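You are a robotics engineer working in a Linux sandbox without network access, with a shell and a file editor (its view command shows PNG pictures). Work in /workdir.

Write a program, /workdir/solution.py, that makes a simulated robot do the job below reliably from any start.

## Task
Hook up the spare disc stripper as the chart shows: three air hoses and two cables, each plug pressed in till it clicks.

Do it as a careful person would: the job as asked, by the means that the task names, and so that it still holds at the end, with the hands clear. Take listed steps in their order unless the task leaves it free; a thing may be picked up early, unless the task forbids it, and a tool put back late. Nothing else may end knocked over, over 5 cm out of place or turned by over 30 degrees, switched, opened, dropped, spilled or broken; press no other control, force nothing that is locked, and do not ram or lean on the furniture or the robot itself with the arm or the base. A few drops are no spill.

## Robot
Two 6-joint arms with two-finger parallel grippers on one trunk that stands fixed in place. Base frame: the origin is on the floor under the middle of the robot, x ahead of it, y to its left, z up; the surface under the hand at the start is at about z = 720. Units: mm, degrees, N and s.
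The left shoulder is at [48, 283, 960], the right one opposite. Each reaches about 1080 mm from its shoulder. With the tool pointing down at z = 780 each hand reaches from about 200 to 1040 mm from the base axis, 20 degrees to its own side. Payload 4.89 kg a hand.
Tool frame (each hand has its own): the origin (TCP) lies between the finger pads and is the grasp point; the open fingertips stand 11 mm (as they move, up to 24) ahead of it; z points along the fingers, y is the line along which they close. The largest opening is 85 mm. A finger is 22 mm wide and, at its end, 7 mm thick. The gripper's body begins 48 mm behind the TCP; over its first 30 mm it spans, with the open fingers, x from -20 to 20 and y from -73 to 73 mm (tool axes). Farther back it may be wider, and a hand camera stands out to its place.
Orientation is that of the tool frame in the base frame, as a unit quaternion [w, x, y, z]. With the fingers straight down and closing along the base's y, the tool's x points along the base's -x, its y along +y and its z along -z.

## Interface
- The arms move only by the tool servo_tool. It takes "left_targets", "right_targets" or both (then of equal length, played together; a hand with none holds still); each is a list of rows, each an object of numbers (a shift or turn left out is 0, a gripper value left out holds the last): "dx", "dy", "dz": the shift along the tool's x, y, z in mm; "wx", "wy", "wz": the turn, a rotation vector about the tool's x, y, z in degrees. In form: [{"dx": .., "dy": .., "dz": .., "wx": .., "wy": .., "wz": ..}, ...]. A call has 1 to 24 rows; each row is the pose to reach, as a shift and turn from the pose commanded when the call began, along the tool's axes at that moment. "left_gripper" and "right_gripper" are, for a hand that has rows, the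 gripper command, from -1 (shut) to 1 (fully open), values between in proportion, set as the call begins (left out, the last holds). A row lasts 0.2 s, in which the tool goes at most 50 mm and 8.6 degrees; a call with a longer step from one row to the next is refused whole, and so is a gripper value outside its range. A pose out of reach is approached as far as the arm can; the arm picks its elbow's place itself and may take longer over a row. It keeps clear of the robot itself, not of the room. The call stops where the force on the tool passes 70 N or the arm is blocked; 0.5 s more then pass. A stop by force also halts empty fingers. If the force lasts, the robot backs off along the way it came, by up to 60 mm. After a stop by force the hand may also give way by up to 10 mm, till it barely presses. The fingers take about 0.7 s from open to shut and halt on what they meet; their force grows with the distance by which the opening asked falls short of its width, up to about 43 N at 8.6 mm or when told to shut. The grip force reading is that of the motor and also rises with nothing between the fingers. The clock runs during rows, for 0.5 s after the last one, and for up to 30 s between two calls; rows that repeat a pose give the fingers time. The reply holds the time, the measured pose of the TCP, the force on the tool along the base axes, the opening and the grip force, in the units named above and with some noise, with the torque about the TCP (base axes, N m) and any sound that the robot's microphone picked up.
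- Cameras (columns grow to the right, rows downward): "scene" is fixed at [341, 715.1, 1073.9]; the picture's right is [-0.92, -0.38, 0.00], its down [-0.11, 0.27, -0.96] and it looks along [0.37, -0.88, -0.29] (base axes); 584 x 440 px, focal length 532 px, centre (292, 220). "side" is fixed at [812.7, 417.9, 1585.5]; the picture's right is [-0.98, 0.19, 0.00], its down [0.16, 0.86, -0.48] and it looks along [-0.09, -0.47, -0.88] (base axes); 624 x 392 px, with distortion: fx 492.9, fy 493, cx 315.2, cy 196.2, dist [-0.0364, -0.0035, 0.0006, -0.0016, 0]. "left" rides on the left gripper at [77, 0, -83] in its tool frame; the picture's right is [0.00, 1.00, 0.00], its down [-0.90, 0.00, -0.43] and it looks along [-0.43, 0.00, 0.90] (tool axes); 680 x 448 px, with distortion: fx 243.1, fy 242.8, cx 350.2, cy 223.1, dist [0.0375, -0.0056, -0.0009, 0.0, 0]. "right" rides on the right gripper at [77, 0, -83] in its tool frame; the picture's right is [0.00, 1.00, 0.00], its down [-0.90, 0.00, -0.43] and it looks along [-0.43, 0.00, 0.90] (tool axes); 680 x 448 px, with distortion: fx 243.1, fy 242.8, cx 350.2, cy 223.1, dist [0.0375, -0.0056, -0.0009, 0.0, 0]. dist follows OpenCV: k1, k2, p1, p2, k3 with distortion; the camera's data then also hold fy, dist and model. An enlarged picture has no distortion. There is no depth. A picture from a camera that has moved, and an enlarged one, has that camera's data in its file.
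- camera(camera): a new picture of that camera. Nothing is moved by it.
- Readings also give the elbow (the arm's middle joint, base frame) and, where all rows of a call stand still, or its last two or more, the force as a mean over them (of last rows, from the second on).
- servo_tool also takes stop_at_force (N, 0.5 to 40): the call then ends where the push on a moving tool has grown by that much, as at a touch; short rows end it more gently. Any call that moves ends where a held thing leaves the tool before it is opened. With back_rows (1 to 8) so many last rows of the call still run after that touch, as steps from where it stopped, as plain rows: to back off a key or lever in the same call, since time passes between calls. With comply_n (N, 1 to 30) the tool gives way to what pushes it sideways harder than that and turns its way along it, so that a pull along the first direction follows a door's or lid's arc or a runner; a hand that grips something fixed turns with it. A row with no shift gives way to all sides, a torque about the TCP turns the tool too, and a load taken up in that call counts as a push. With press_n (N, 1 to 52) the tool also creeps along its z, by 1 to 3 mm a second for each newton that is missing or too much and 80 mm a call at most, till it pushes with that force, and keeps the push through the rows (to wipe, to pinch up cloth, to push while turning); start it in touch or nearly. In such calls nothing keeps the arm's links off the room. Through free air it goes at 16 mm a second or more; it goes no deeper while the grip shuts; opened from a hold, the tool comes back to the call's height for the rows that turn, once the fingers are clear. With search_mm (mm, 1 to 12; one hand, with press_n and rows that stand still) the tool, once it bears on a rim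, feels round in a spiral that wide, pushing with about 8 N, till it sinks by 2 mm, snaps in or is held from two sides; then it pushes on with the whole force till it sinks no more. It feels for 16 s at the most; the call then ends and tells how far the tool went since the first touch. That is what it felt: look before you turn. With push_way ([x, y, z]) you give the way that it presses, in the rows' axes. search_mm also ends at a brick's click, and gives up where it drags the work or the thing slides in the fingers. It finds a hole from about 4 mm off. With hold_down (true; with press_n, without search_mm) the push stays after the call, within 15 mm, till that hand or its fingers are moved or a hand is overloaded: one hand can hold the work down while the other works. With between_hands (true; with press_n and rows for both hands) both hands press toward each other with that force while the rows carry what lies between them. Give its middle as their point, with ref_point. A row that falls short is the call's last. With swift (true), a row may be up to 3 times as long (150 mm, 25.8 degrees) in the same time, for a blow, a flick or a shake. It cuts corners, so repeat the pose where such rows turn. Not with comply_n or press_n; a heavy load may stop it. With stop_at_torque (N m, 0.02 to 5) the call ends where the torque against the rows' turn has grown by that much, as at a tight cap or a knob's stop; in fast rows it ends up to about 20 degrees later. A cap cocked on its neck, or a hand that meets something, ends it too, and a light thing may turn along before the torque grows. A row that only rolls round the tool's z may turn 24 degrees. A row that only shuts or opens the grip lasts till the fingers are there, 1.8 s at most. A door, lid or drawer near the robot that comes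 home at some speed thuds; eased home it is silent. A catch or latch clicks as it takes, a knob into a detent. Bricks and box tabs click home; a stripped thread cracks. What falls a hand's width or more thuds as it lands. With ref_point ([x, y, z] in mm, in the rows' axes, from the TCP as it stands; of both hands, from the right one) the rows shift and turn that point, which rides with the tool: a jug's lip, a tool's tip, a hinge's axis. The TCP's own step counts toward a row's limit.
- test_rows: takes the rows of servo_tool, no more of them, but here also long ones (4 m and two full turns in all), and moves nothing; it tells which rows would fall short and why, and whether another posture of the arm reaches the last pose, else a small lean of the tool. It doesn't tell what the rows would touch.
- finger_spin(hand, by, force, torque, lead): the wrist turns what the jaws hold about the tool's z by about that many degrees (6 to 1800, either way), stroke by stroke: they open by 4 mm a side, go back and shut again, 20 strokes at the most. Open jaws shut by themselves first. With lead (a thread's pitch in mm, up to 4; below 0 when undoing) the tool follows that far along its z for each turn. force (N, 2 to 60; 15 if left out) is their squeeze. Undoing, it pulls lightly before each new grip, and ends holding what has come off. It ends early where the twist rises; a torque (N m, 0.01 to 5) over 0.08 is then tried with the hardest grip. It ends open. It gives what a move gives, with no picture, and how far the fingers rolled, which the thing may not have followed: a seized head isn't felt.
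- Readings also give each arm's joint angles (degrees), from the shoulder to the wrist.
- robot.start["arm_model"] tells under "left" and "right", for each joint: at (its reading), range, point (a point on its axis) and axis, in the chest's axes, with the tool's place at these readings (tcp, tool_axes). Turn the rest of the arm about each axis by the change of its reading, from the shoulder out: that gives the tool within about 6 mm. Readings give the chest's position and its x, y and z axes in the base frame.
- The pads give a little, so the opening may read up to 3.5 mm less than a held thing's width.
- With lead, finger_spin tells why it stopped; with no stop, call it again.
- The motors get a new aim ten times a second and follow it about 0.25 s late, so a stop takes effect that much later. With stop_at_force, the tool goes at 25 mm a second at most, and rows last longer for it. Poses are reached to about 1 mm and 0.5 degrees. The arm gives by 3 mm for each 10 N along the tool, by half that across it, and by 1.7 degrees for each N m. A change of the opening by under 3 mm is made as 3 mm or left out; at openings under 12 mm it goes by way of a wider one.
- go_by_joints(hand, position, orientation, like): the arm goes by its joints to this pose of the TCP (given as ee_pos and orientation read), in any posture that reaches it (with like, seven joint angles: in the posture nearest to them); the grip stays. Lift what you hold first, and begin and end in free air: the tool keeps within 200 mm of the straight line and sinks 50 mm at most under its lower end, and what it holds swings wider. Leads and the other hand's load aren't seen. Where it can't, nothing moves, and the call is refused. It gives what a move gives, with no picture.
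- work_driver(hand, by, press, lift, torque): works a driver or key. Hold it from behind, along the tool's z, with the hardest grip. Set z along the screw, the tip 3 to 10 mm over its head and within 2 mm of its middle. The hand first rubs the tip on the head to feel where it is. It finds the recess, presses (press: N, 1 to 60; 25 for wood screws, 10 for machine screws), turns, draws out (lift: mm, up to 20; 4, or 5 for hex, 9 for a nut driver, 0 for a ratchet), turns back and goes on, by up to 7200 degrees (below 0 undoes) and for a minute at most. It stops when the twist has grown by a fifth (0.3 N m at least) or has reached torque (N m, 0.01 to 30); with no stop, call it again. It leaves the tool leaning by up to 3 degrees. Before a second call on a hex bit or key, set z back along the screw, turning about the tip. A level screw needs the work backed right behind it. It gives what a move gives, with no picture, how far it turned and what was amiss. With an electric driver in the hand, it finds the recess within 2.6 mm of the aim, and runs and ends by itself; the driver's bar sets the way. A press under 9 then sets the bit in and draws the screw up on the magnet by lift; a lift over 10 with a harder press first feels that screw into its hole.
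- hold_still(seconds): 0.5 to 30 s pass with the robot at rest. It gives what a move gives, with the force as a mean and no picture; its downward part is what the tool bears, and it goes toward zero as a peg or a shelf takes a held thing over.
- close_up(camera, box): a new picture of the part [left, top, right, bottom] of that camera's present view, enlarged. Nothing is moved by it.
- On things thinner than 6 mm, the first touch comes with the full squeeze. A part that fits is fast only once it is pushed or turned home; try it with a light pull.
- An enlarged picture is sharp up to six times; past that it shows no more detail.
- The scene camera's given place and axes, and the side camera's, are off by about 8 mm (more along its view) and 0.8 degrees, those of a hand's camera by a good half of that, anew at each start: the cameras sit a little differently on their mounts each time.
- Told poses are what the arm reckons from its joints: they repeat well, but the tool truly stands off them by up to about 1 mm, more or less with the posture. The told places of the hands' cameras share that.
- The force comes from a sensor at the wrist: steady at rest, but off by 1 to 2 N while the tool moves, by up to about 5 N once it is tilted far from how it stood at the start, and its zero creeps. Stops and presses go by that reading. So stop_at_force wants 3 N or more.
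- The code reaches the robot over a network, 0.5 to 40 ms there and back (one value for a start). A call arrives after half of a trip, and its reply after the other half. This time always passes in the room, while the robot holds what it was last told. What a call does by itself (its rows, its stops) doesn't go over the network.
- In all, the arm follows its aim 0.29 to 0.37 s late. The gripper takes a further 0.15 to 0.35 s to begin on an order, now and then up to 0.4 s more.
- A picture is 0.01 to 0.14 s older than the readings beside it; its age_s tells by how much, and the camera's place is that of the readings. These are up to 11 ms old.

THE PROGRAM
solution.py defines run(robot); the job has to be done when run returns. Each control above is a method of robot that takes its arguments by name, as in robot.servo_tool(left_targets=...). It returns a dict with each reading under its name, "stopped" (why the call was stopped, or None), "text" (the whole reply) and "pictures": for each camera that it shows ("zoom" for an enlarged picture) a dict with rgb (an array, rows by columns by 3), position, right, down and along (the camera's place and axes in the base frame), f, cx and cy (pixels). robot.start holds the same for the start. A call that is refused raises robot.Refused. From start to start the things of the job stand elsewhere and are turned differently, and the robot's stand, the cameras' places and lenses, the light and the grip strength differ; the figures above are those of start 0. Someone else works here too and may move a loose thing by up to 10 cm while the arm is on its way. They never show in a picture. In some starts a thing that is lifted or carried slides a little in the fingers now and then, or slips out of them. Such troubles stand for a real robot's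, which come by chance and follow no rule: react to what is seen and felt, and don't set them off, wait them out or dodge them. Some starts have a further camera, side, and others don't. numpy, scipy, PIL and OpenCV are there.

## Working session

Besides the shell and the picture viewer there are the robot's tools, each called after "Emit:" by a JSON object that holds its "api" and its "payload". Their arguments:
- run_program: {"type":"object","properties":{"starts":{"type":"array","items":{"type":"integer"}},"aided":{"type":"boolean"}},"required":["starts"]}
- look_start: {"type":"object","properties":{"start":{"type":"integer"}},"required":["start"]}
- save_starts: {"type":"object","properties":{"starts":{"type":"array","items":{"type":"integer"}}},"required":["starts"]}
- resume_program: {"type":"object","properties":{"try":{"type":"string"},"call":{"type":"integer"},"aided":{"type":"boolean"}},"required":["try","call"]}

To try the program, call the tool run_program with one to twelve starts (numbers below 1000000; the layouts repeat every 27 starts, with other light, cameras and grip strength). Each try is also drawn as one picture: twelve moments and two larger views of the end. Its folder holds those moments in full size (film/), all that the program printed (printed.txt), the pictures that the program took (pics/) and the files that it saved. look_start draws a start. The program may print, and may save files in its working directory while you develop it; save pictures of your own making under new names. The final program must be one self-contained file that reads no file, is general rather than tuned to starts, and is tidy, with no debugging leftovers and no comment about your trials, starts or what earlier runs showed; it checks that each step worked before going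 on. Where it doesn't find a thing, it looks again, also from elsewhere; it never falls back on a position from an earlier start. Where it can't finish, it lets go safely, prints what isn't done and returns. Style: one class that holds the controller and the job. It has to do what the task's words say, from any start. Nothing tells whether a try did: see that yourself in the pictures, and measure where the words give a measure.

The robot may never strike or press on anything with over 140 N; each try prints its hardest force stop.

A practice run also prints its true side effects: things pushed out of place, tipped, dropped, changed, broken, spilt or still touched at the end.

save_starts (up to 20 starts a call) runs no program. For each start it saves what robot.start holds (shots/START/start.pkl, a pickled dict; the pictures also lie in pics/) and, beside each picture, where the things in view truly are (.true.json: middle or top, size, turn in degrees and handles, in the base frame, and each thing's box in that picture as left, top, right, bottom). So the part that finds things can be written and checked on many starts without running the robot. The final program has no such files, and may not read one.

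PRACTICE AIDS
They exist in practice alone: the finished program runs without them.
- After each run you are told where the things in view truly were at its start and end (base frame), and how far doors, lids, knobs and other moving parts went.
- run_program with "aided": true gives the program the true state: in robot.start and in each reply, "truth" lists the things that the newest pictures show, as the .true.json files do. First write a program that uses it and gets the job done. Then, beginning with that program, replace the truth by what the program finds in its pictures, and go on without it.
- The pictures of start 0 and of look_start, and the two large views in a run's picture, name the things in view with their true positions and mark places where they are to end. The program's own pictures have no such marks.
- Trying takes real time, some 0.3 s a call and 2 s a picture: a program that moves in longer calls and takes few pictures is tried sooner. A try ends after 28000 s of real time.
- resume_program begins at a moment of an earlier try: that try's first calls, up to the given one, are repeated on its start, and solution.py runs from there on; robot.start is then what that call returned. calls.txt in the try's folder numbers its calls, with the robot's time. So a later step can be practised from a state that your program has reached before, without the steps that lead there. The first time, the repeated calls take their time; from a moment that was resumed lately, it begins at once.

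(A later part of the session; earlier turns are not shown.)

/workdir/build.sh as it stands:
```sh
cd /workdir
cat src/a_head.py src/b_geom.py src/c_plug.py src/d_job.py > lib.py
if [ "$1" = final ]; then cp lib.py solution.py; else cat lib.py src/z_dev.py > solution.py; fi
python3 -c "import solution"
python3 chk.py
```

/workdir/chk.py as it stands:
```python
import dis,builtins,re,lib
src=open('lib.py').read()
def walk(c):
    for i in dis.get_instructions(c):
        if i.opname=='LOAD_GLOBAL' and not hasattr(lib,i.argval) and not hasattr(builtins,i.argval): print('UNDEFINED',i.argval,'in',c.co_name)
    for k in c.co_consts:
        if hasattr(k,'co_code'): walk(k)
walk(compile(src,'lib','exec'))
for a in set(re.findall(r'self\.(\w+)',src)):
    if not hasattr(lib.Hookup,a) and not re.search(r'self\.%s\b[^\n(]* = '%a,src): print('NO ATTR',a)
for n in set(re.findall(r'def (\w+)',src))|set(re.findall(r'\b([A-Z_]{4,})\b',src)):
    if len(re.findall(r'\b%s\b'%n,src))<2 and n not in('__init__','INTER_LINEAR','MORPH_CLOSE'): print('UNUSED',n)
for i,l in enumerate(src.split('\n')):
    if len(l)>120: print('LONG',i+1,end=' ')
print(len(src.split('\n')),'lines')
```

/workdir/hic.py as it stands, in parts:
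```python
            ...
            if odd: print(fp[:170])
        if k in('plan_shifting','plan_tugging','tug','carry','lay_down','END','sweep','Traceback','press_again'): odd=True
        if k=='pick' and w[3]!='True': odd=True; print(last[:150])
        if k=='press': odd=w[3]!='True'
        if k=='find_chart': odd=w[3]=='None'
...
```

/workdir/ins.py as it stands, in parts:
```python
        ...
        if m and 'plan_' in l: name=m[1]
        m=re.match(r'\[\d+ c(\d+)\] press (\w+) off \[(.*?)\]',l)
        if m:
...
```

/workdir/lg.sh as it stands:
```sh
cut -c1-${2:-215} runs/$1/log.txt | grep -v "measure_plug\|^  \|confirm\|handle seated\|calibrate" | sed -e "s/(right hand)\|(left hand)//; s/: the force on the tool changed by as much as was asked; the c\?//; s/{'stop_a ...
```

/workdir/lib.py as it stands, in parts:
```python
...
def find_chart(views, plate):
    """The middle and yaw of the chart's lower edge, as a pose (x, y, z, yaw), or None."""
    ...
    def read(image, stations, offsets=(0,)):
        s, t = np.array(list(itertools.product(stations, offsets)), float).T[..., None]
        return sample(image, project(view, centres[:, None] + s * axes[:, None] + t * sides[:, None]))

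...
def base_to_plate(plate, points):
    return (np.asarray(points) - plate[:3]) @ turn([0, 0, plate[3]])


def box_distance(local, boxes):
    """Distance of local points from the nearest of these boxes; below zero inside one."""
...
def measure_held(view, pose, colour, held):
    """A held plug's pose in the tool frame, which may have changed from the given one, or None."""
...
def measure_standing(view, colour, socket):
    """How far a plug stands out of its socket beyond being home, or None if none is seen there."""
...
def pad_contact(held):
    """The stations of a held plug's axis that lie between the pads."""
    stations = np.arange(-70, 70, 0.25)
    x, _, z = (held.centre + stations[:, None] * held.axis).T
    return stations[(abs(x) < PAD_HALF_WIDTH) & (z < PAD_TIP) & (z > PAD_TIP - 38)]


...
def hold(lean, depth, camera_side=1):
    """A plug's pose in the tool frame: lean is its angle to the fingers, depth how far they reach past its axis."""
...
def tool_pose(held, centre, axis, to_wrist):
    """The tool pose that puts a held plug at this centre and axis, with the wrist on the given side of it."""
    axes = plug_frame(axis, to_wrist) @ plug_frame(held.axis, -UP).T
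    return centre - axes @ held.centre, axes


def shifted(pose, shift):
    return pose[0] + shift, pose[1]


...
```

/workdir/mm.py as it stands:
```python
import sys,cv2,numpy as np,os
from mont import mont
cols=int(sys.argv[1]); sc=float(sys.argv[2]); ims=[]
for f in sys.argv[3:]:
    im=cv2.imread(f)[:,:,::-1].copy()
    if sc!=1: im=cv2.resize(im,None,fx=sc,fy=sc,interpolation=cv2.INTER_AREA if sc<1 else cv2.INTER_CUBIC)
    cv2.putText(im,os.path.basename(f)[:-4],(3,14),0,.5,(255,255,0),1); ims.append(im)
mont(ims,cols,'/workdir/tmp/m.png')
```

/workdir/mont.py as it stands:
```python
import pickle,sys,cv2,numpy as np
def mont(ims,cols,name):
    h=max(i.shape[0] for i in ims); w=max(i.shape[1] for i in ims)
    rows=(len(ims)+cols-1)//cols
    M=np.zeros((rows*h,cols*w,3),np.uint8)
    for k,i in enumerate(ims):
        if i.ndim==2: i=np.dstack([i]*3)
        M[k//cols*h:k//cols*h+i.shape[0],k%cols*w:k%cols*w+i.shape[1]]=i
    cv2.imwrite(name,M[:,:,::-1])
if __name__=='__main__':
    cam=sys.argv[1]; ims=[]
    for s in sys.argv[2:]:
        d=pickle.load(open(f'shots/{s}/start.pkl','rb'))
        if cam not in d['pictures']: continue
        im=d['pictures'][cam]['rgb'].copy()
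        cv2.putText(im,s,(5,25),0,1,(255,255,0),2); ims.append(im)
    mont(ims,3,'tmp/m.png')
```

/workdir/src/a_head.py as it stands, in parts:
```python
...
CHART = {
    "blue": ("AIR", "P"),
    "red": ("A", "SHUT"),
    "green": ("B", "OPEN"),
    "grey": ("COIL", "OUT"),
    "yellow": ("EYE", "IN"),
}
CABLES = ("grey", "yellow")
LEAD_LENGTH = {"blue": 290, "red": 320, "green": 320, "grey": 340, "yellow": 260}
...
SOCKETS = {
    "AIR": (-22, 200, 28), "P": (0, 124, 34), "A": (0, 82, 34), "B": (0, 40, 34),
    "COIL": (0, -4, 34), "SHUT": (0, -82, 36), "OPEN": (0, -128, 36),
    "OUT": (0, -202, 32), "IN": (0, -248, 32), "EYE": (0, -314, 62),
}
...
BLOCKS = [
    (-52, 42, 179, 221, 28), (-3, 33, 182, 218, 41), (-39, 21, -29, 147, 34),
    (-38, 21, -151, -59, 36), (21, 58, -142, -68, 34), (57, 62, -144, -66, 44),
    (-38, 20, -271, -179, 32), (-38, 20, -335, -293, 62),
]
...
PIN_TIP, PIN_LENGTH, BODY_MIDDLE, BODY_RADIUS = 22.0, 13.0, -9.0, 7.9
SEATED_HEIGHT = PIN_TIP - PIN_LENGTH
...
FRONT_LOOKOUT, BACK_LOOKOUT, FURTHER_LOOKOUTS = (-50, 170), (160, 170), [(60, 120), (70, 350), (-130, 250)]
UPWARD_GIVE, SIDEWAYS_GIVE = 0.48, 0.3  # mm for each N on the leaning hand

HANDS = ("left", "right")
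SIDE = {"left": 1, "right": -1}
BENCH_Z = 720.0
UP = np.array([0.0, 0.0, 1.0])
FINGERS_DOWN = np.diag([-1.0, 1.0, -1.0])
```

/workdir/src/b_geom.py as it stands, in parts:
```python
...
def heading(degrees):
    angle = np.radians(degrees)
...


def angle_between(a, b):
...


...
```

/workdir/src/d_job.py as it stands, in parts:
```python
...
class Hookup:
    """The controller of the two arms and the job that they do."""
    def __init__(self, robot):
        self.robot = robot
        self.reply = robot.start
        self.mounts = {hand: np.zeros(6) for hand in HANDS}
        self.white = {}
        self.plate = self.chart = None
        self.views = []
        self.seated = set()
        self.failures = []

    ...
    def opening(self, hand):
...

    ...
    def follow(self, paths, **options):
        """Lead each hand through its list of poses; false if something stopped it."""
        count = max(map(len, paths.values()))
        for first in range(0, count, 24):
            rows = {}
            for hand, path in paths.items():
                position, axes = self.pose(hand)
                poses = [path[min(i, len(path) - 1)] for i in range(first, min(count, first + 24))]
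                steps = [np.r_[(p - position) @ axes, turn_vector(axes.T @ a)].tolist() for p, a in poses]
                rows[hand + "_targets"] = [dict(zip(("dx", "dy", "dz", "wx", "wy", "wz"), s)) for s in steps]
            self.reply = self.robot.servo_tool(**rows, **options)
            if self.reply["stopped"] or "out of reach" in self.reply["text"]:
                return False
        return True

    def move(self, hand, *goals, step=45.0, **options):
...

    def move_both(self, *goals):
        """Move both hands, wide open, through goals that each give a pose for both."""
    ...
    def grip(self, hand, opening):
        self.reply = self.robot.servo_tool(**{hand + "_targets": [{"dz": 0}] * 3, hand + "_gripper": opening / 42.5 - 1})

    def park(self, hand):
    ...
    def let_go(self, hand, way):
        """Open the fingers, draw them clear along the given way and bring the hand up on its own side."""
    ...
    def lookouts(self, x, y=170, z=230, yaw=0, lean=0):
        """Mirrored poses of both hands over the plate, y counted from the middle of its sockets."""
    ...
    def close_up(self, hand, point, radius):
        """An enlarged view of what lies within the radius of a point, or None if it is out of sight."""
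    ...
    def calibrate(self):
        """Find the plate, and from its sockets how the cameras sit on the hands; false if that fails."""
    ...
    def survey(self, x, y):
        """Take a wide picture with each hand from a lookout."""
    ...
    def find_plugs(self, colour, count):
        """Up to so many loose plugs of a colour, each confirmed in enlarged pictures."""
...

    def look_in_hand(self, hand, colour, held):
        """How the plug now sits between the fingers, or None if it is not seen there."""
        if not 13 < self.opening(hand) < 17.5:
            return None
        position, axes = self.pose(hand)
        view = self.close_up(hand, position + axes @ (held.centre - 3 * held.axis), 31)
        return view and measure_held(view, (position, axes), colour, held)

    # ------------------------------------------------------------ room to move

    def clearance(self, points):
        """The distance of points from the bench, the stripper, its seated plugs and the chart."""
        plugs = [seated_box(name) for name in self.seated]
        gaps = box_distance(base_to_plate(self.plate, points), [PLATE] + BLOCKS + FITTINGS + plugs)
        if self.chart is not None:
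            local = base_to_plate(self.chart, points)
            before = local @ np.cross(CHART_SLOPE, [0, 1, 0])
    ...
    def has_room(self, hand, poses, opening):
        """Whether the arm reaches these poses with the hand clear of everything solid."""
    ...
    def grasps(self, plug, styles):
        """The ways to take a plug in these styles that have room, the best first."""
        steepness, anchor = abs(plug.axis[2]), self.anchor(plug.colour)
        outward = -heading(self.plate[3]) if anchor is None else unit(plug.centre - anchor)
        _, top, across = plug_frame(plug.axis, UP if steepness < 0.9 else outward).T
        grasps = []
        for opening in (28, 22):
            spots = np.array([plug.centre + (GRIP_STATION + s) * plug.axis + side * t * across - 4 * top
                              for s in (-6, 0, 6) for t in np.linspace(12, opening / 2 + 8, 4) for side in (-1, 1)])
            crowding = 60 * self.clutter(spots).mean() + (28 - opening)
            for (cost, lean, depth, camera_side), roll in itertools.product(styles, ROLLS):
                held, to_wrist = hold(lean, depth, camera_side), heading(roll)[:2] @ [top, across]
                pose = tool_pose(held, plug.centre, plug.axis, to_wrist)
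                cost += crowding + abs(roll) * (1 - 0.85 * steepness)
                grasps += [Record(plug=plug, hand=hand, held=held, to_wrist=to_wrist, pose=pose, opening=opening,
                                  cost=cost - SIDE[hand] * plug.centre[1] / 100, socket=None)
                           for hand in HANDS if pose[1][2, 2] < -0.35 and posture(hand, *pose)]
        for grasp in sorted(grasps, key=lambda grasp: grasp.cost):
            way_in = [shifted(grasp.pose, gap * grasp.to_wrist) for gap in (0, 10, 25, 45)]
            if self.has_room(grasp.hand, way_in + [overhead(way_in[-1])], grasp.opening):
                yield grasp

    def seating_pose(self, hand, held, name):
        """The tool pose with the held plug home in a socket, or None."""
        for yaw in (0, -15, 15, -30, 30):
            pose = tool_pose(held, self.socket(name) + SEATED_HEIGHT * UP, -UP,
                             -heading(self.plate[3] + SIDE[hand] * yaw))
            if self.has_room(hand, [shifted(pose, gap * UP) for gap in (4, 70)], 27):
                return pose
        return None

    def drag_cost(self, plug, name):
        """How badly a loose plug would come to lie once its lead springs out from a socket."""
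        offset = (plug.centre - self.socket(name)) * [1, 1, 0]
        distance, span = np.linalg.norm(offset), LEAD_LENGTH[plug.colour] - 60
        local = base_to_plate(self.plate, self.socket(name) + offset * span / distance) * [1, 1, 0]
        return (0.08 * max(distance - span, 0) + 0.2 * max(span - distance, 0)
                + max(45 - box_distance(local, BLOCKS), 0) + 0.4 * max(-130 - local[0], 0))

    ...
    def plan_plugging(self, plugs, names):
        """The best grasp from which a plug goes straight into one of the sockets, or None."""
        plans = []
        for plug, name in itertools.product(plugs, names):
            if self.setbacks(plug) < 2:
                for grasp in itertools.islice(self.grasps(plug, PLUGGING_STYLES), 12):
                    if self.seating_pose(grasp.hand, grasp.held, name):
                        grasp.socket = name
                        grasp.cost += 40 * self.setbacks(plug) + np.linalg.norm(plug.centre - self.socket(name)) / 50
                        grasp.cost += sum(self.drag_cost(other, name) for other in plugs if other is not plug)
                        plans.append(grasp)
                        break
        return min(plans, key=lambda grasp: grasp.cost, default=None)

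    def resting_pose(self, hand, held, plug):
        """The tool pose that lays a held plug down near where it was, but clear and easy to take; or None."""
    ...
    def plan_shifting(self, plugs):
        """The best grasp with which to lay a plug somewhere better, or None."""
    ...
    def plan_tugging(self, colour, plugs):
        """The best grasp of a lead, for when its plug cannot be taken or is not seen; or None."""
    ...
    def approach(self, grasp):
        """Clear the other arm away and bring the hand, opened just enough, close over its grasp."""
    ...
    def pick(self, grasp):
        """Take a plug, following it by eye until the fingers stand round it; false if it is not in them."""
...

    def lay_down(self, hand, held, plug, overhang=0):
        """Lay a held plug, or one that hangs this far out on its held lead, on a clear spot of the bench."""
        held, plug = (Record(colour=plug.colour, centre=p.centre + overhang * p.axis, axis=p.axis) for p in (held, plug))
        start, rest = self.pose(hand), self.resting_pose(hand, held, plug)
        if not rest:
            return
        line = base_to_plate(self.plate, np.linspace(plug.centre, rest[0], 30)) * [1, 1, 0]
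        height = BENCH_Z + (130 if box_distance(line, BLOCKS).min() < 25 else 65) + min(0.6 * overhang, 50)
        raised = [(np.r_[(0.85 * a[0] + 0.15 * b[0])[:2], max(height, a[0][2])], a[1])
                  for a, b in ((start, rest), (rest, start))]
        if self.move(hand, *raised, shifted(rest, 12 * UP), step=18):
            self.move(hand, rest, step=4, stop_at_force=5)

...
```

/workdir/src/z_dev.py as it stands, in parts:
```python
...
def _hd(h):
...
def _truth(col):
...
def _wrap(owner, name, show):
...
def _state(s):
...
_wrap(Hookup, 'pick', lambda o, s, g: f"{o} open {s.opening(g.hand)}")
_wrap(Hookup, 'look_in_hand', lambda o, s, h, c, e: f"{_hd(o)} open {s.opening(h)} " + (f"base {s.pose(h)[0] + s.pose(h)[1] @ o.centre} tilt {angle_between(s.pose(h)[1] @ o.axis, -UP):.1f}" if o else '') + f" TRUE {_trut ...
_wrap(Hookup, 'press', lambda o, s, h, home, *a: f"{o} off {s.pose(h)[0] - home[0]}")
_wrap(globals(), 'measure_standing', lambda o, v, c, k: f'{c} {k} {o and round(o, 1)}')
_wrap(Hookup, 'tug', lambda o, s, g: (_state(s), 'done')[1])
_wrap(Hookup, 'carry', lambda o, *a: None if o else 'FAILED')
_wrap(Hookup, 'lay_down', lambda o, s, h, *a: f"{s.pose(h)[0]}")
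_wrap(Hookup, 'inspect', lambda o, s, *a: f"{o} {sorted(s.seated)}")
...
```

```bash
cd /workdir && cp -r src src_014 && python3 - <<'E'
s=open('src/d_job.py').read()
a=s.index('    def lay_down(self')
s=s[:a]+'''    def lay_down(self, grasp):
        """Lay a held plug, or one that hangs on its held lead, on a clear spot or back where it was; let go."""
        hand, start = grasp.hand, self.pose(grasp.hand)
        held, plug = (Record(colour=grasp.plug.colour, centre=part.centre + grasp.overhang * part.axis, axis=part.axis)
                      for part in (grasp.held, grasp.plug))
        if self.opening(hand) > 1.2:
            rest = self.resting_pose(hand, held, plug) or grasp.pose
            line = base_to_plate(self.plate, np.linspace(start[0], rest[0], 30)) * [1, 1, 0]
            height = BENCH_Z + (130 if box_distance(line, BLOCKS).min() < 25 else 65) + min(0.6 * grasp.overhang, 50)
            raised = [(np.r_[(0.85 * a[0] + 0.15 * b[0])[:2], max(height, a[0][2])], a[1])
                      for a, b in ((start, rest), (rest, start))]
            if self.move(hand, *raised, shifted(rest, 12 * UP), step=18):
                self.move(hand, rest, step=4, stop_at_force=5)
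        self.let_go(hand, UP)

    def tug(self, grasp):
        """Take a lead near its loose plug and lay that end somewhere better."""
        hand = grasp.hand
        self.tried.append(grasp.plug.centre)
        if not self.approach(grasp):
            return self.let_go(hand, UP)
        self.move(hand, shifted(grasp.pose, -6 * grasp.to_wrist), step=4, stop_at_force=6)
        self.grip(hand, 0)
        self.move(hand, shifted(self.pose(hand), 30 * UP), step=12)
        self.lay_down(grasp)

    def handle(self, grasp):
        """Pick a plug up and plug it in or, where that cannot be, lay it down."""
        self.tried.append(grasp.plug.centre)
        if not self.pick(grasp):
            return self.let_go(grasp.hand, grasp.to_wrist)
        home = grasp.socket and self.look_in_hand(grasp) and self.seating_pose(grasp)
        if home and len(pad_contact(grasp.held)) > 20 and self.carry(grasp.hand, home):
            self.plug_in(grasp, [None, BACKWARD_SWEEP, FORWARD_SWEEP])
        else:
            self.lay_down(grasp)

    def carry(self, hand, home):
        """Carry a plug over the sockets and come in from the front, which moves high loops out of the way."""
        start = self.pose(hand)
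        ready = shifted(home, HOVER * UP)
        before = shifted(ready, 10 * UP - 40 * heading(self.plate[3]))
        height = max(BENCH_Z + 150, before[0][2])
        raised = shifted(start, 0.3 * (home[0] - start[0]) * [1, 1, 0] + max(height - start[0][2], 0) * UP)
        return self.move(hand, raised, shifted(before, (height - before[0][2]) * UP), before, ready, step=22)

    # ------------------------------------------------------------ at the socket

    def plug_in(self, grasp, sweeps):
        """Try a plug in the socket under it, once after each of the sweeps, until it clicks; then let go."""
        hand = grasp.hand
        for sweep in sweeps:
            home = self.line_up(grasp)
            if not home:
                break
            if sweep:
                self.sweep(grasp, home, sweep)
            if self.insert(hand, home) or (sweep is sweeps[-1] and self.has_entered(hand, home)):
                self.seated.add(grasp.socket)
                return self.let_go(hand, -home[1][:, 2])
            self.move(hand, shifted(self.pose(hand), 18 * UP), shifted(home, HOVER * UP), step=4)
        if self.opening(hand) > 13:
            self.lay_down(grasp)
        else:
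            self.let_go(hand, -self.pose(hand)[1][:, 2])
            self.inspect([grasp.socket])

    def line_up(self, grasp):
        """Stand a held plug upright over its socket; returns the tool pose that seats it, or None."""
        for _ in range(4):
            self.look_in_hand(grasp)
            home = self.opening(grasp.hand) > 13 and self.seating_pose(grasp)
            if not home:
                break
            if angle_between(self.pose(grasp.hand)[1] @ grasp.held.axis, -UP) < 10:
                return home
            self.move(grasp.hand, shifted(home, HOVER * UP), step=6)
        return None

    def sweep(self, grasp, home, stroke):
        """Draw the pin low across its socket, which pushes off a lead that lies there."""
        back, socket = heading(self.plate[3]), self.socket(grasp.socket)
        free = [x for x in np.linspace(*stroke, 26) if self.clearance(socket + (x + 9) * back + 2 * UP) > 0]
        start, end = (shifted(home, x * back + (PIN_LENGTH + 1.5) * UP) for x in (free[0], free[-1]))
        self.move(grasp.hand, shifted(start, 17 * UP), step=10)
        self.move(grasp.hand, start, end, step=4, stop_at_force=7)
        self.move(grasp.hand, shifted(self.pose(grasp.hand), 20 * UP), shifted(home, HOVER * UP), step=10)

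    def has_entered(self, hand, home):
        return self.pose(hand)[0][2] < home[0][2] + PIN_LENGTH - 2.3

    def push(self, hand, depth, unloaded):
        """Go down by a depth, and give way to the side as far as the force asks."""
        sideways = np.clip(SIDEWAYS_GIVE * (self.force(hand) - unloaded), -1.5, 1.5) * [1, 1, 0]
        goal = shifted(self.pose(hand), sideways - depth * UP)
        self.move(hand, goal, goal, step=3)

    def insert(self, hand, home):
        """Set the pin into its socket, press harder step by step and ease off; true if it clicked."""
        over = shifted(home, (PIN_LENGTH + 4) * UP)
        self.move(hand, over, over, step=8)
        unloaded = self.force(hand)
        self.push(hand, 10, unloaded)
        if not self.has_entered(hand, home):
            self.reply = self.robot.servo_tool(**{hand + "_targets": STAND_STILL}, press_n=10, search_mm=5,
                                               push_way=(-UP @ self.pose(hand)[1]).tolist())
        for force in (8, 17, 23, 28):
            short = self.pose(hand)[0][2] - home[0][2]
            if self.clicked() or not self.has_entered(hand, home) or short < -3:
                break
            missing = force - (self.force(hand) - unloaded)[2]
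            self.push(hand, max(short - 3, 0) * (force < 10) + max(UPWARD_GIVE * missing, 1), unloaded)
        clicked = self.clicked()
        self.push(hand, -UPWARD_GIVE * (self.force(hand) - unloaded)[2], unloaded)
        return clicked or self.clicked()

    def reseat(self, name, gap):
        """Take a plug that stands this far out of its socket, draw it and plug it in anew."""
        self.seated.discard(name)
        plug = Record(colour=COLOUR_OF[name], centre=self.socket(name) + (SEATED_HEIGHT + gap) * UP, axis=-UP)
        for hand in sorted(HANDS, key=lambda hand: -SIDE[hand] * plug.centre[1]):
            grasp = Record(plug=plug, hand=hand, held=hold(45, 8), opening=27, socket=name, overhang=0)
            if home := self.seating_pose(grasp):
                grasp.pose, grasp.to_wrist = shifted(home, gap * UP), -home[1][:, 2]
                if self.approach(grasp) and self.move(hand, grasp.pose, step=5, stop_at_force=10):
                    self.grip(hand, 0)
                    if 13 < self.opening(hand) < 17.5:
                        self.move(hand, shifted(home, HOVER * UP), step=4)
                        return self.plug_in(grasp, [None, BACKWARD_SWEEP, FORWARD_SWEEP])
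                self.let_go(hand, grasp.to_wrist)
        self.seated.add(name)

    # ------------------------------------------------------------ the job

    def connect(self, colour):
        """Plug in both ends of one lead."""
        for _ in range(10):
            names = [name for name in CHART[colour] if name not in self.seated]
            if not names:
                return
            plugs = self.find_plugs(colour, len(names))
            if grasp := self.plan_plugging(plugs, names) or self.plan_shifting(plugs):
                self.handle(grasp)
            elif grasp := self.plan_tugging(colour, plugs):
                self.tug(grasp)
            else:
                return

    def inspect(self, names):
        """See from the front which of these sockets hold a plug; returns the gaps of those that are not home."""
        gaps = {name: [] for name in names}
        for place in INSPECTION_LOOKOUTS:
            doubtful = [name for name in names if not gaps[name] or np.median(gaps[name]) > HOME_GAP]
            if doubtful:
                self.move_both(self.lookouts(-90), self.lookouts(*place))
                for name in doubtful:
                    view = self.close_up(HANDS[SOCKETS[name][1] < -50], self.socket(name) + 20 * UP, 32)
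                    gap = view and measure_standing(view, COLOUR_OF[name], self.socket(name))
                    gaps[name] += [] if gap is None else [gap]
                self.move_both(self.lookouts(-90))
        gaps = {name: np.median(seen) for name, seen in gaps.items() if seen}
        self.seated = self.seated.difference(names).union(gaps)
        return {name: gap for name, gap in gaps.items() if gap > HOME_GAP}

    def run(self):
        if not self.calibrate():
            print("Not done: the stripper's sockets were not found, so nothing is plugged in.")
            return
        for lookout in [BACK_LOOKOUT] + FURTHER_LOOKOUTS[:2]:
            if self.chart is None:
                self.chart = find_chart(self.survey(*lookout), self.plate)
        gaps = {}
        for _ in range(5):
            for name, gap in gaps.items():
                self.reseat(name, gap)
            for colour in CHART:
                self.connect(colour)
            gaps = self.inspect(sorted(self.seated))
            missing = [name for name in SOCKETS if name in gaps or name not in self.seated]
            if not missing:
                break
            self.tried.clear()
        for hand in HANDS:
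            self.park(hand)
        print("Not done: no plug is seen home in " + ", ".join(missing) if missing else "All ten plugs are home.")


def run(robot):
    Hookup(robot).run()
'''
s=s.replace("self.plug_in(grasp, [None, BACKWARD_SWEEP, FORWARD_SWEEP])","self.plug_in(grasp)")
s=s.replace('''    def plug_in(self, grasp, sweeps):
        """Try a plug in the socket under it, once after each of the sweeps, until it clicks; then let go."""
        hand = grasp.hand
        for sweep in sweeps:''','''    def plug_in(self, grasp):
        """Press a plug into the socket under it and let go; where it does not click, sweep the socket and try again."""
        hand = grasp.hand
        for stroke in [None] + SWEEPS:''').replace('''            if sweep:
                self.sweep(grasp, home, sweep)''','''            if stroke:
                self.sweep(grasp, home, stroke)''').replace("sweep is sweeps[-1]","stroke == SWEEPS[-1]")
s=s.replace("self.failures","self.tried")
s=s.replace('''            self.reply = self.robot.servo_tool(**rows, **options)
''','''            try:
                self.reply = self.robot.servo_tool(**rows, **options)
            except self.robot.Refused:
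                return False
''')
s=s.replace('[{"dz": 0}] * 3','STAND_STILL')
a=s.index('    def look_in_hand'); b=s.index('    # ------------------------------------------------------------ room to move')
s=s[:a]+'''    def look_in_hand(self, grasp):
        """Measure how the plug now sits between the fingers; false if it is not seen there."""
        if not 13 < self.opening(grasp.hand) < 17.5:
            return False
        position, axes = self.pose(grasp.hand)
        view = self.close_up(grasp.hand, position + axes @ (grasp.held.centre - 3 * grasp.held.axis), 31)
        held = view and measure_held(view, (position, axes), grasp.plug.colour, grasp.held)
        grasp.held = held or grasp.held
        return bool(held)

'''+s[b:]
s=s.replace("socket=None)","socket=None, overhang=0)")
a=s.index('    def seating_pose'); b=s.index('    def drag_cost')
s=s[:a]+'''    def seating_pose(self, grasp):
        """The tool pose with the held plug home in its socket, or None."""
        for yaw in (0, -15, 15, -30, 30):
            pose = tool_pose(grasp.held, self.socket(grasp.socket) + SEATED_HEIGHT * UP, -UP,
                             -heading(self.plate[3] + SIDE[grasp.hand] * yaw))
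            if self.has_room(grasp.hand, [shifted(pose, gap * UP) for gap in (4, 70)], 27):
                return pose
        return None

'''+s[b:]
s=s.replace('''                    if self.seating_pose(grasp.hand, grasp.held, name):
                        grasp.socket = name
''','''                    grasp.socket = name
                    if self.seating_pose(grasp):
''')
open('src/d_job.py','w').write(s)
h=open('src/a_head.py').read()
h=h.replace('CABLES = (','COLOUR_OF = {name: colour for colour, names in CHART.items() for name in names}\nCABLES = (')
h=h.replace('UPWARD_GIVE, SIDE','''INSPECTION_LOOKOUTS = [(-70, 150, 140, 0, -45), (-50, 210, 190, -20, -25), (-70, 130, 120, 0, -50)]
HOVER = 32  # how far over its seat a plug is lined up
HOME_GAP = 1.5  # a plug that stands farther out than this has not clicked
SWEEPS = [(-22, 28), (16, -45)]  # strokes of the pin across a socket, along the plate's x
UPWARD_GIVE, SIDE''')
h=h.replace('FINGERS_DOWN = np.diag([-1.0, 1.0, -1.0])','FINGERS_DOWN = np.diag([-1.0, 1.0, -1.0])\nSTAND_STILL = [{"dz": 0}] * 3')
h=h.replace('"EYE": (0, -314, 62)','"EYE": (0, -315, 61)').replace('(-38, 20, -335, -293, 62)','(-38, 20, -336, -293, 61)')
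open('src/a_head.py','w').write(h)
z=open('src/z_dev.py').read()
a=z.index("_wrap(Hookup, 'look_in_hand'"); b=z.index("_wrap(globals(), 'measure_standing'")
z=z[:a]+'''_wrap(Hookup, 'look_in_hand', lambda o, s, g: f"{o and _hd(g.held)} open {s.opening(g.hand)} " + (f"base {s.pose(g.hand)[0] + s.pose(g.hand)[1] @ g.held.centre} tilt {angle_between(s.pose(g.hand)[1] @ g.held.axis, -UP):.1f}" if o else '') + f" TRUE {_truth(g.plug.colour)}")
_wrap(Hookup, 'insert', lambda o, s, h, home, *a: f"{o} off {s.pose(h)[0] - home[0]}")
_wrap(Hookup, 'sweep', lambda o, s, g, home, k: f"{k}")
_wrap(Hookup, 'reseat', lambda o, s, *a: (_state(s), f"{a}")[1])
'''+z[b:]
z=z.replace('''lambda o, s, h, *a: f"{s.pose(h)[0]}")''','''lambda o, s, g: 'done')
_wrap(Hookup, 'resting_pose', lambda o, *a: f"      {o and o[0]}")''')
open('src/z_dev.py','w').write(z)
E
sed -i "s/\] press (/\] (?:press|insert) (/" ins.py; sed -i "s/k=='press'/k=='insert'/; s/'press_again'/'reseat'/" hic.py; sh build.sh; cat src/b_geom.py | sed -n '/def find_sockets/,$p'
```

```text
LONG 867 1303 lines
def find_sockets(view, places, reach):
    """Pixels of those sockets that show within reach of their expected places, by name."""
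    pitch, rim = 0.4, 32
    grids, responses = {}, {}
    for name, place in places.items():
        if sample(view.rgb, project(view, place)).any() and angle_between(view.origin - place, UP) < 58:
            grid = level_grid(place, reach + rim * pitch, reach + rim * pitch, pitch)
            grids[name], responses[name] = grid[rim:-rim, rim:-rim], roundness(view, grid)[rim:-rim, rim:-rim]
    found = {}
    for name, response in responses.items():
        row, column = np.unravel_index(response.argmax(), response.shape)
        if response.max() > 0.6 and 1 < min(row, column) and max(row, column) < len(response) - 2:
            near = np.s_[row - 2:row + 3, column - 2:column + 3]
            weights = np.maximum(response[near] - 0.88 * response.max(), 0)
            found[name] = project(view, np.tensordot(weights, grids[name][near], 2) / weights.sum())
    return found


def plate_to_base(plate, local):
    return plate[:3] + np.asarray(local, float) @ turn([0, 0, plate[3]]).T


def adjust(plate, mounts, sightings):
    """The plate's pose and the cameras' mounts that best explain all sightings of sockets."""
    def pixel_errors(x):
        errors = []
        for hand, picture, found in sightings:
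            view = make_view(picture, x[4:].reshape(2, 6)[HANDS.index(hand)])
            places = plate_to_base(x[:4], [SOCKETS[name] for name in found])
            errors.append((project(view, places) - list(found.values())).ravel())
        return np.concatenate(errors)

    def residuals(x):
        expected = np.r_[(x[2] - BENCH_Z) / 0.15, x[4:] / np.tile([5, 5, 8, 0.5, 0.5, 0.5], 2)]
        return np.r_[pixel_errors(x), 0.5 * expected]

    x = least_squares(residuals, np.r_[plate, mounts["left"], mounts["right"]], loss="soft_l1").x
    return x[:4], dict(zip(HANDS, x[4:].reshape(2, 6))), float(np.median(abs(pixel_errors(x))))
```

```bash
cd /workdir && cat > resume.cfg <<'E'
dict(state='014_start13/state_243.pkl', call=261, start=13, code="g=Record(plug=Record(colour='grey',centre=np.array([926.2,-70.6,727.9]),axis=heading(-8)),hand='right',held=hold(62,6.5),opening=28,socket='COIL',overhang=0); g.pose=tool_pose(g.held,g.plug.centre,g.plug.axis,UP); self.close_up('right', self.socket('COIL'), 45); self.plug_in(g); self.inspect(sorted(self.seated))")
E
cat > dev.cfg <<'E'
_wrap(Hookup, 'sweep', lambda o, s, g, *a: (s.close_up(g.hand, s.socket(g.socket), 45), None)[1])
_wrap(Hookup, 'line_up', lambda o, s, g, *a: (s.close_up(g.hand, s.socket(g.socket), 45), None)[1])
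E
sed -n 259,263p runs/014_start13/calls.txt | cut -c1-120
```

```text
259 426.4 s servo_tool
260 429.8 s servo_tool
261 429.9 s close_up
262 431.6 s servo_tool
263 433.7 s servo_tool
```

Emit:
{"api": "resume_program", "payload": {"try": "014_start13", "call": 261, "aided": true}}

```text
start 13: the program ran to its end; ended at 480 s after 36 calls; force stops 0; side effects: none; picture: runs/015_start13/film.png
truly, at the start (base frame, mm): blue hose middle [569.0, 41.0, 723.0]; blue hose plug middle [564.0, 210.0, 728.0], turned 1.0 degrees; blue hose plug middle [572.0, -129.0, 728.0], turned -178.0 degrees; red hose middle [795.0, 19.0, 723.0]; red hose plug middle [777.0, 205.0, 728.0], turned 1.0 degrees; red hose plug middle [806.0, -166.0, 728.0], turned 0.0 degrees; green hose middle [885.0, -81.0, 723.0]; green hose plug middle [842.0, 100.0, 728.0], turned 11.0 degrees; green hose plug middle [920.0, -263.0, 728.0], turned 9.0 degrees; grey cable middle [842.0, -108.0, 727.0]; grey cable plug middle [903.0, -217.0, 728.0], turned -1.0 degrees; grey cable plug middle [774.0, -206.0, 728.0], turned 3.0 degrees; yellow cable middle [883.0, 43.0, 723.0]; yellow cable plug middle [863.0, 197.0, 728.0], turned -167.0 degrees; yellow cable plug middle [913.0, -110.0, 728.0], turned -164.0 degrees
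truly, at the end (base frame, mm): blue hose middle [685.0, 122.0, 782.0]; blue hose plug middle [698.0, 124.0, 763.0], turned 0.0 degrees; blue hose plug middle [676.0, 200.0, 757.0], turned -168.0 degrees; red hose middle [728.0, -22.0, 774.0]; red hose plug middle [698.0, 81.0, 763.0], turned 8.0 degrees; red hose plug middle [698.0, -82.0, 765.0], turned -139.0 degrees; green hose middle [731.0, -32.0, 787.0]; green hose plug middle [698.0, -128.0, 765.0], turned 3.0 degrees; green hose plug middle [698.0, 40.0, 763.0], turned -134.0 degrees; grey cable middle [720.0, -76.0, 786.0]; grey cable plug middle [698.0, -4.0, 763.0], turned -30.0 degrees; grey cable plug middle [698.0, -202.0, 761.0], turned -91.0 degrees; yellow cable middle [747.0, -81.0, 765.0]; yellow cable plug middle [739.0, 9.0, 741.0], turned -147.0 degrees; yellow cable plug middle [871.0, -101.0, 729.0], turned 50.0 degrees
```

```bash
cd /workdir; sh lg.sh 015_start13 | cut -c1-150; ls runs/015_start13/v*.png; python3 mm.py 3 0.65 runs/015_start13/v*.png
```

```text
[430 c263] look_in_hand [ 4.5 0.1 27.1] lean 63.3 s0.93 open 15.2 base [695.9 -4.3 794. ] tilt 3.7 TRUE [([697 -5 795] -15 3) ([698 -202 761] -91 0)] 
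[442 c271] insert False off [0.2 0.2 1.1] 
[445 c273] look_in_hand [ 3.3 -0.3 26.4] lean 65.3 s0.84 open 15.2 base [697.7 -4.3 795.7] tilt 2 TRUE [([698 -4 796] -15 2) ([698 -202 761] -91 0)] 
[454 c277] sweep (-22 28) 
[461 c283] servo right {} [675.3 1.6 776.1] [-2.3 0.8 14.1] open 15.2 None ['heard: snap']
[464 c284] insert True off [-0.2 -0.3 -0.9] 
[476 c289] measure_standing red [697.7 81.9 754.3] -0.1 
[476 c290] measure_standing blue [675.7 199.9 748.3] -0.3 
[476 c291] measure_standing green [697.7 39.9 754.3] 0 
[476 c292] measure_standing grey [697.7 -4.1 754.3] 0.3 
[476 c293] measure_standing green [ 697.7 -128.1 756.3] -0.6 
[476 c294] measure_standing grey [ 697.7 -202.1 752.3] -1 
[476 c295] measure_standing blue [697.7 123.9 754.3] -0.3 
[476 c296] measure_standing red [697.7 -82.1 756.3] -0.8 
[480 c297] inspect {} ['A' 'AIR' 'B' 'COIL' 'OPEN' 'OUT' 'P' 'SHUT'] 
[480 c297] END ['EYE' 'IN'] real 77
runs/015_start13/v262.png
runs/015_start13/v263.png
runs/015_start13/v264.png
runs/015_start13/v273.png
runs/015_start13/v274.png
runs/015_start13/v278.png
runs/015_start13/v289.png
runs/015_start13/v290.png
runs/015_start13/v291.png
runs/015_start13/v292.png
runs/015_start13/v293.png
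runs/015_start13/v294.png
runs/015_start13/v295.png
runs/015_start13/v296.png
```

View /workdir/tmp/m.png

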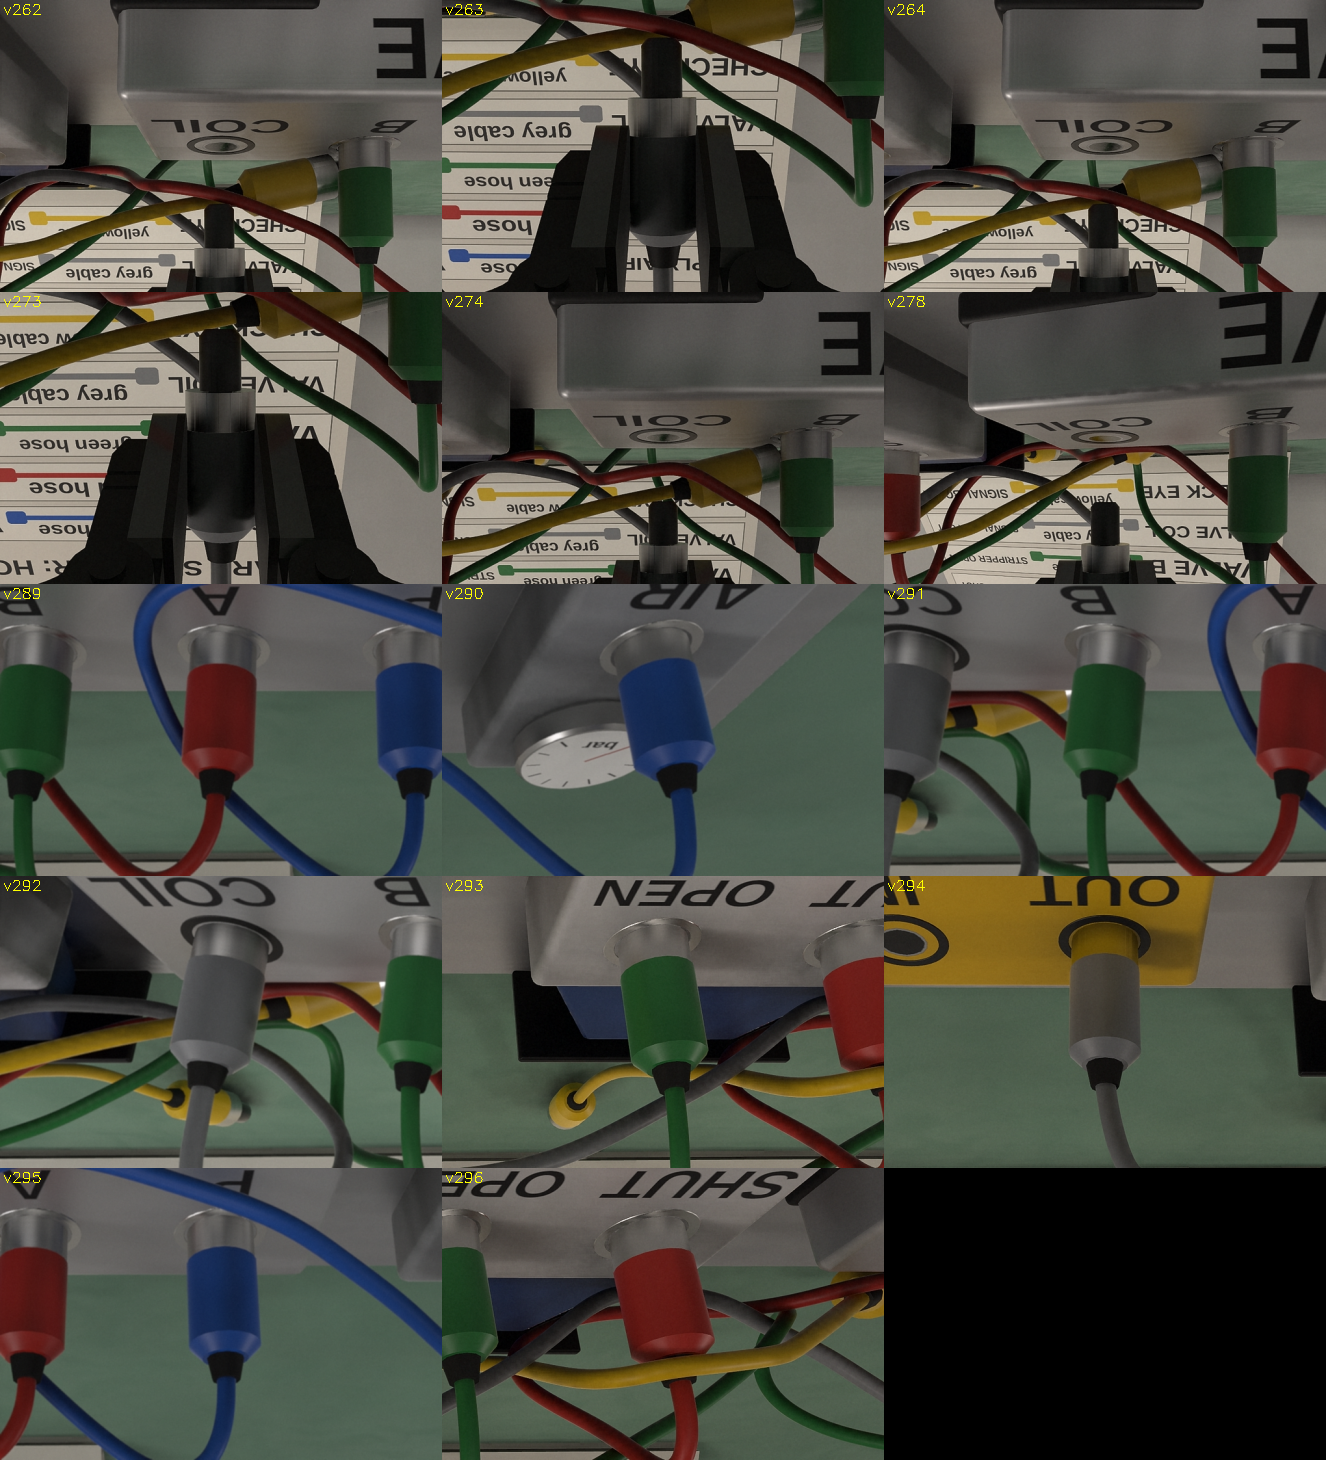

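```bash
cd /workdir && : > dev.cfg && sh build.sh
```

```text
LONG 867 1303 lines
```

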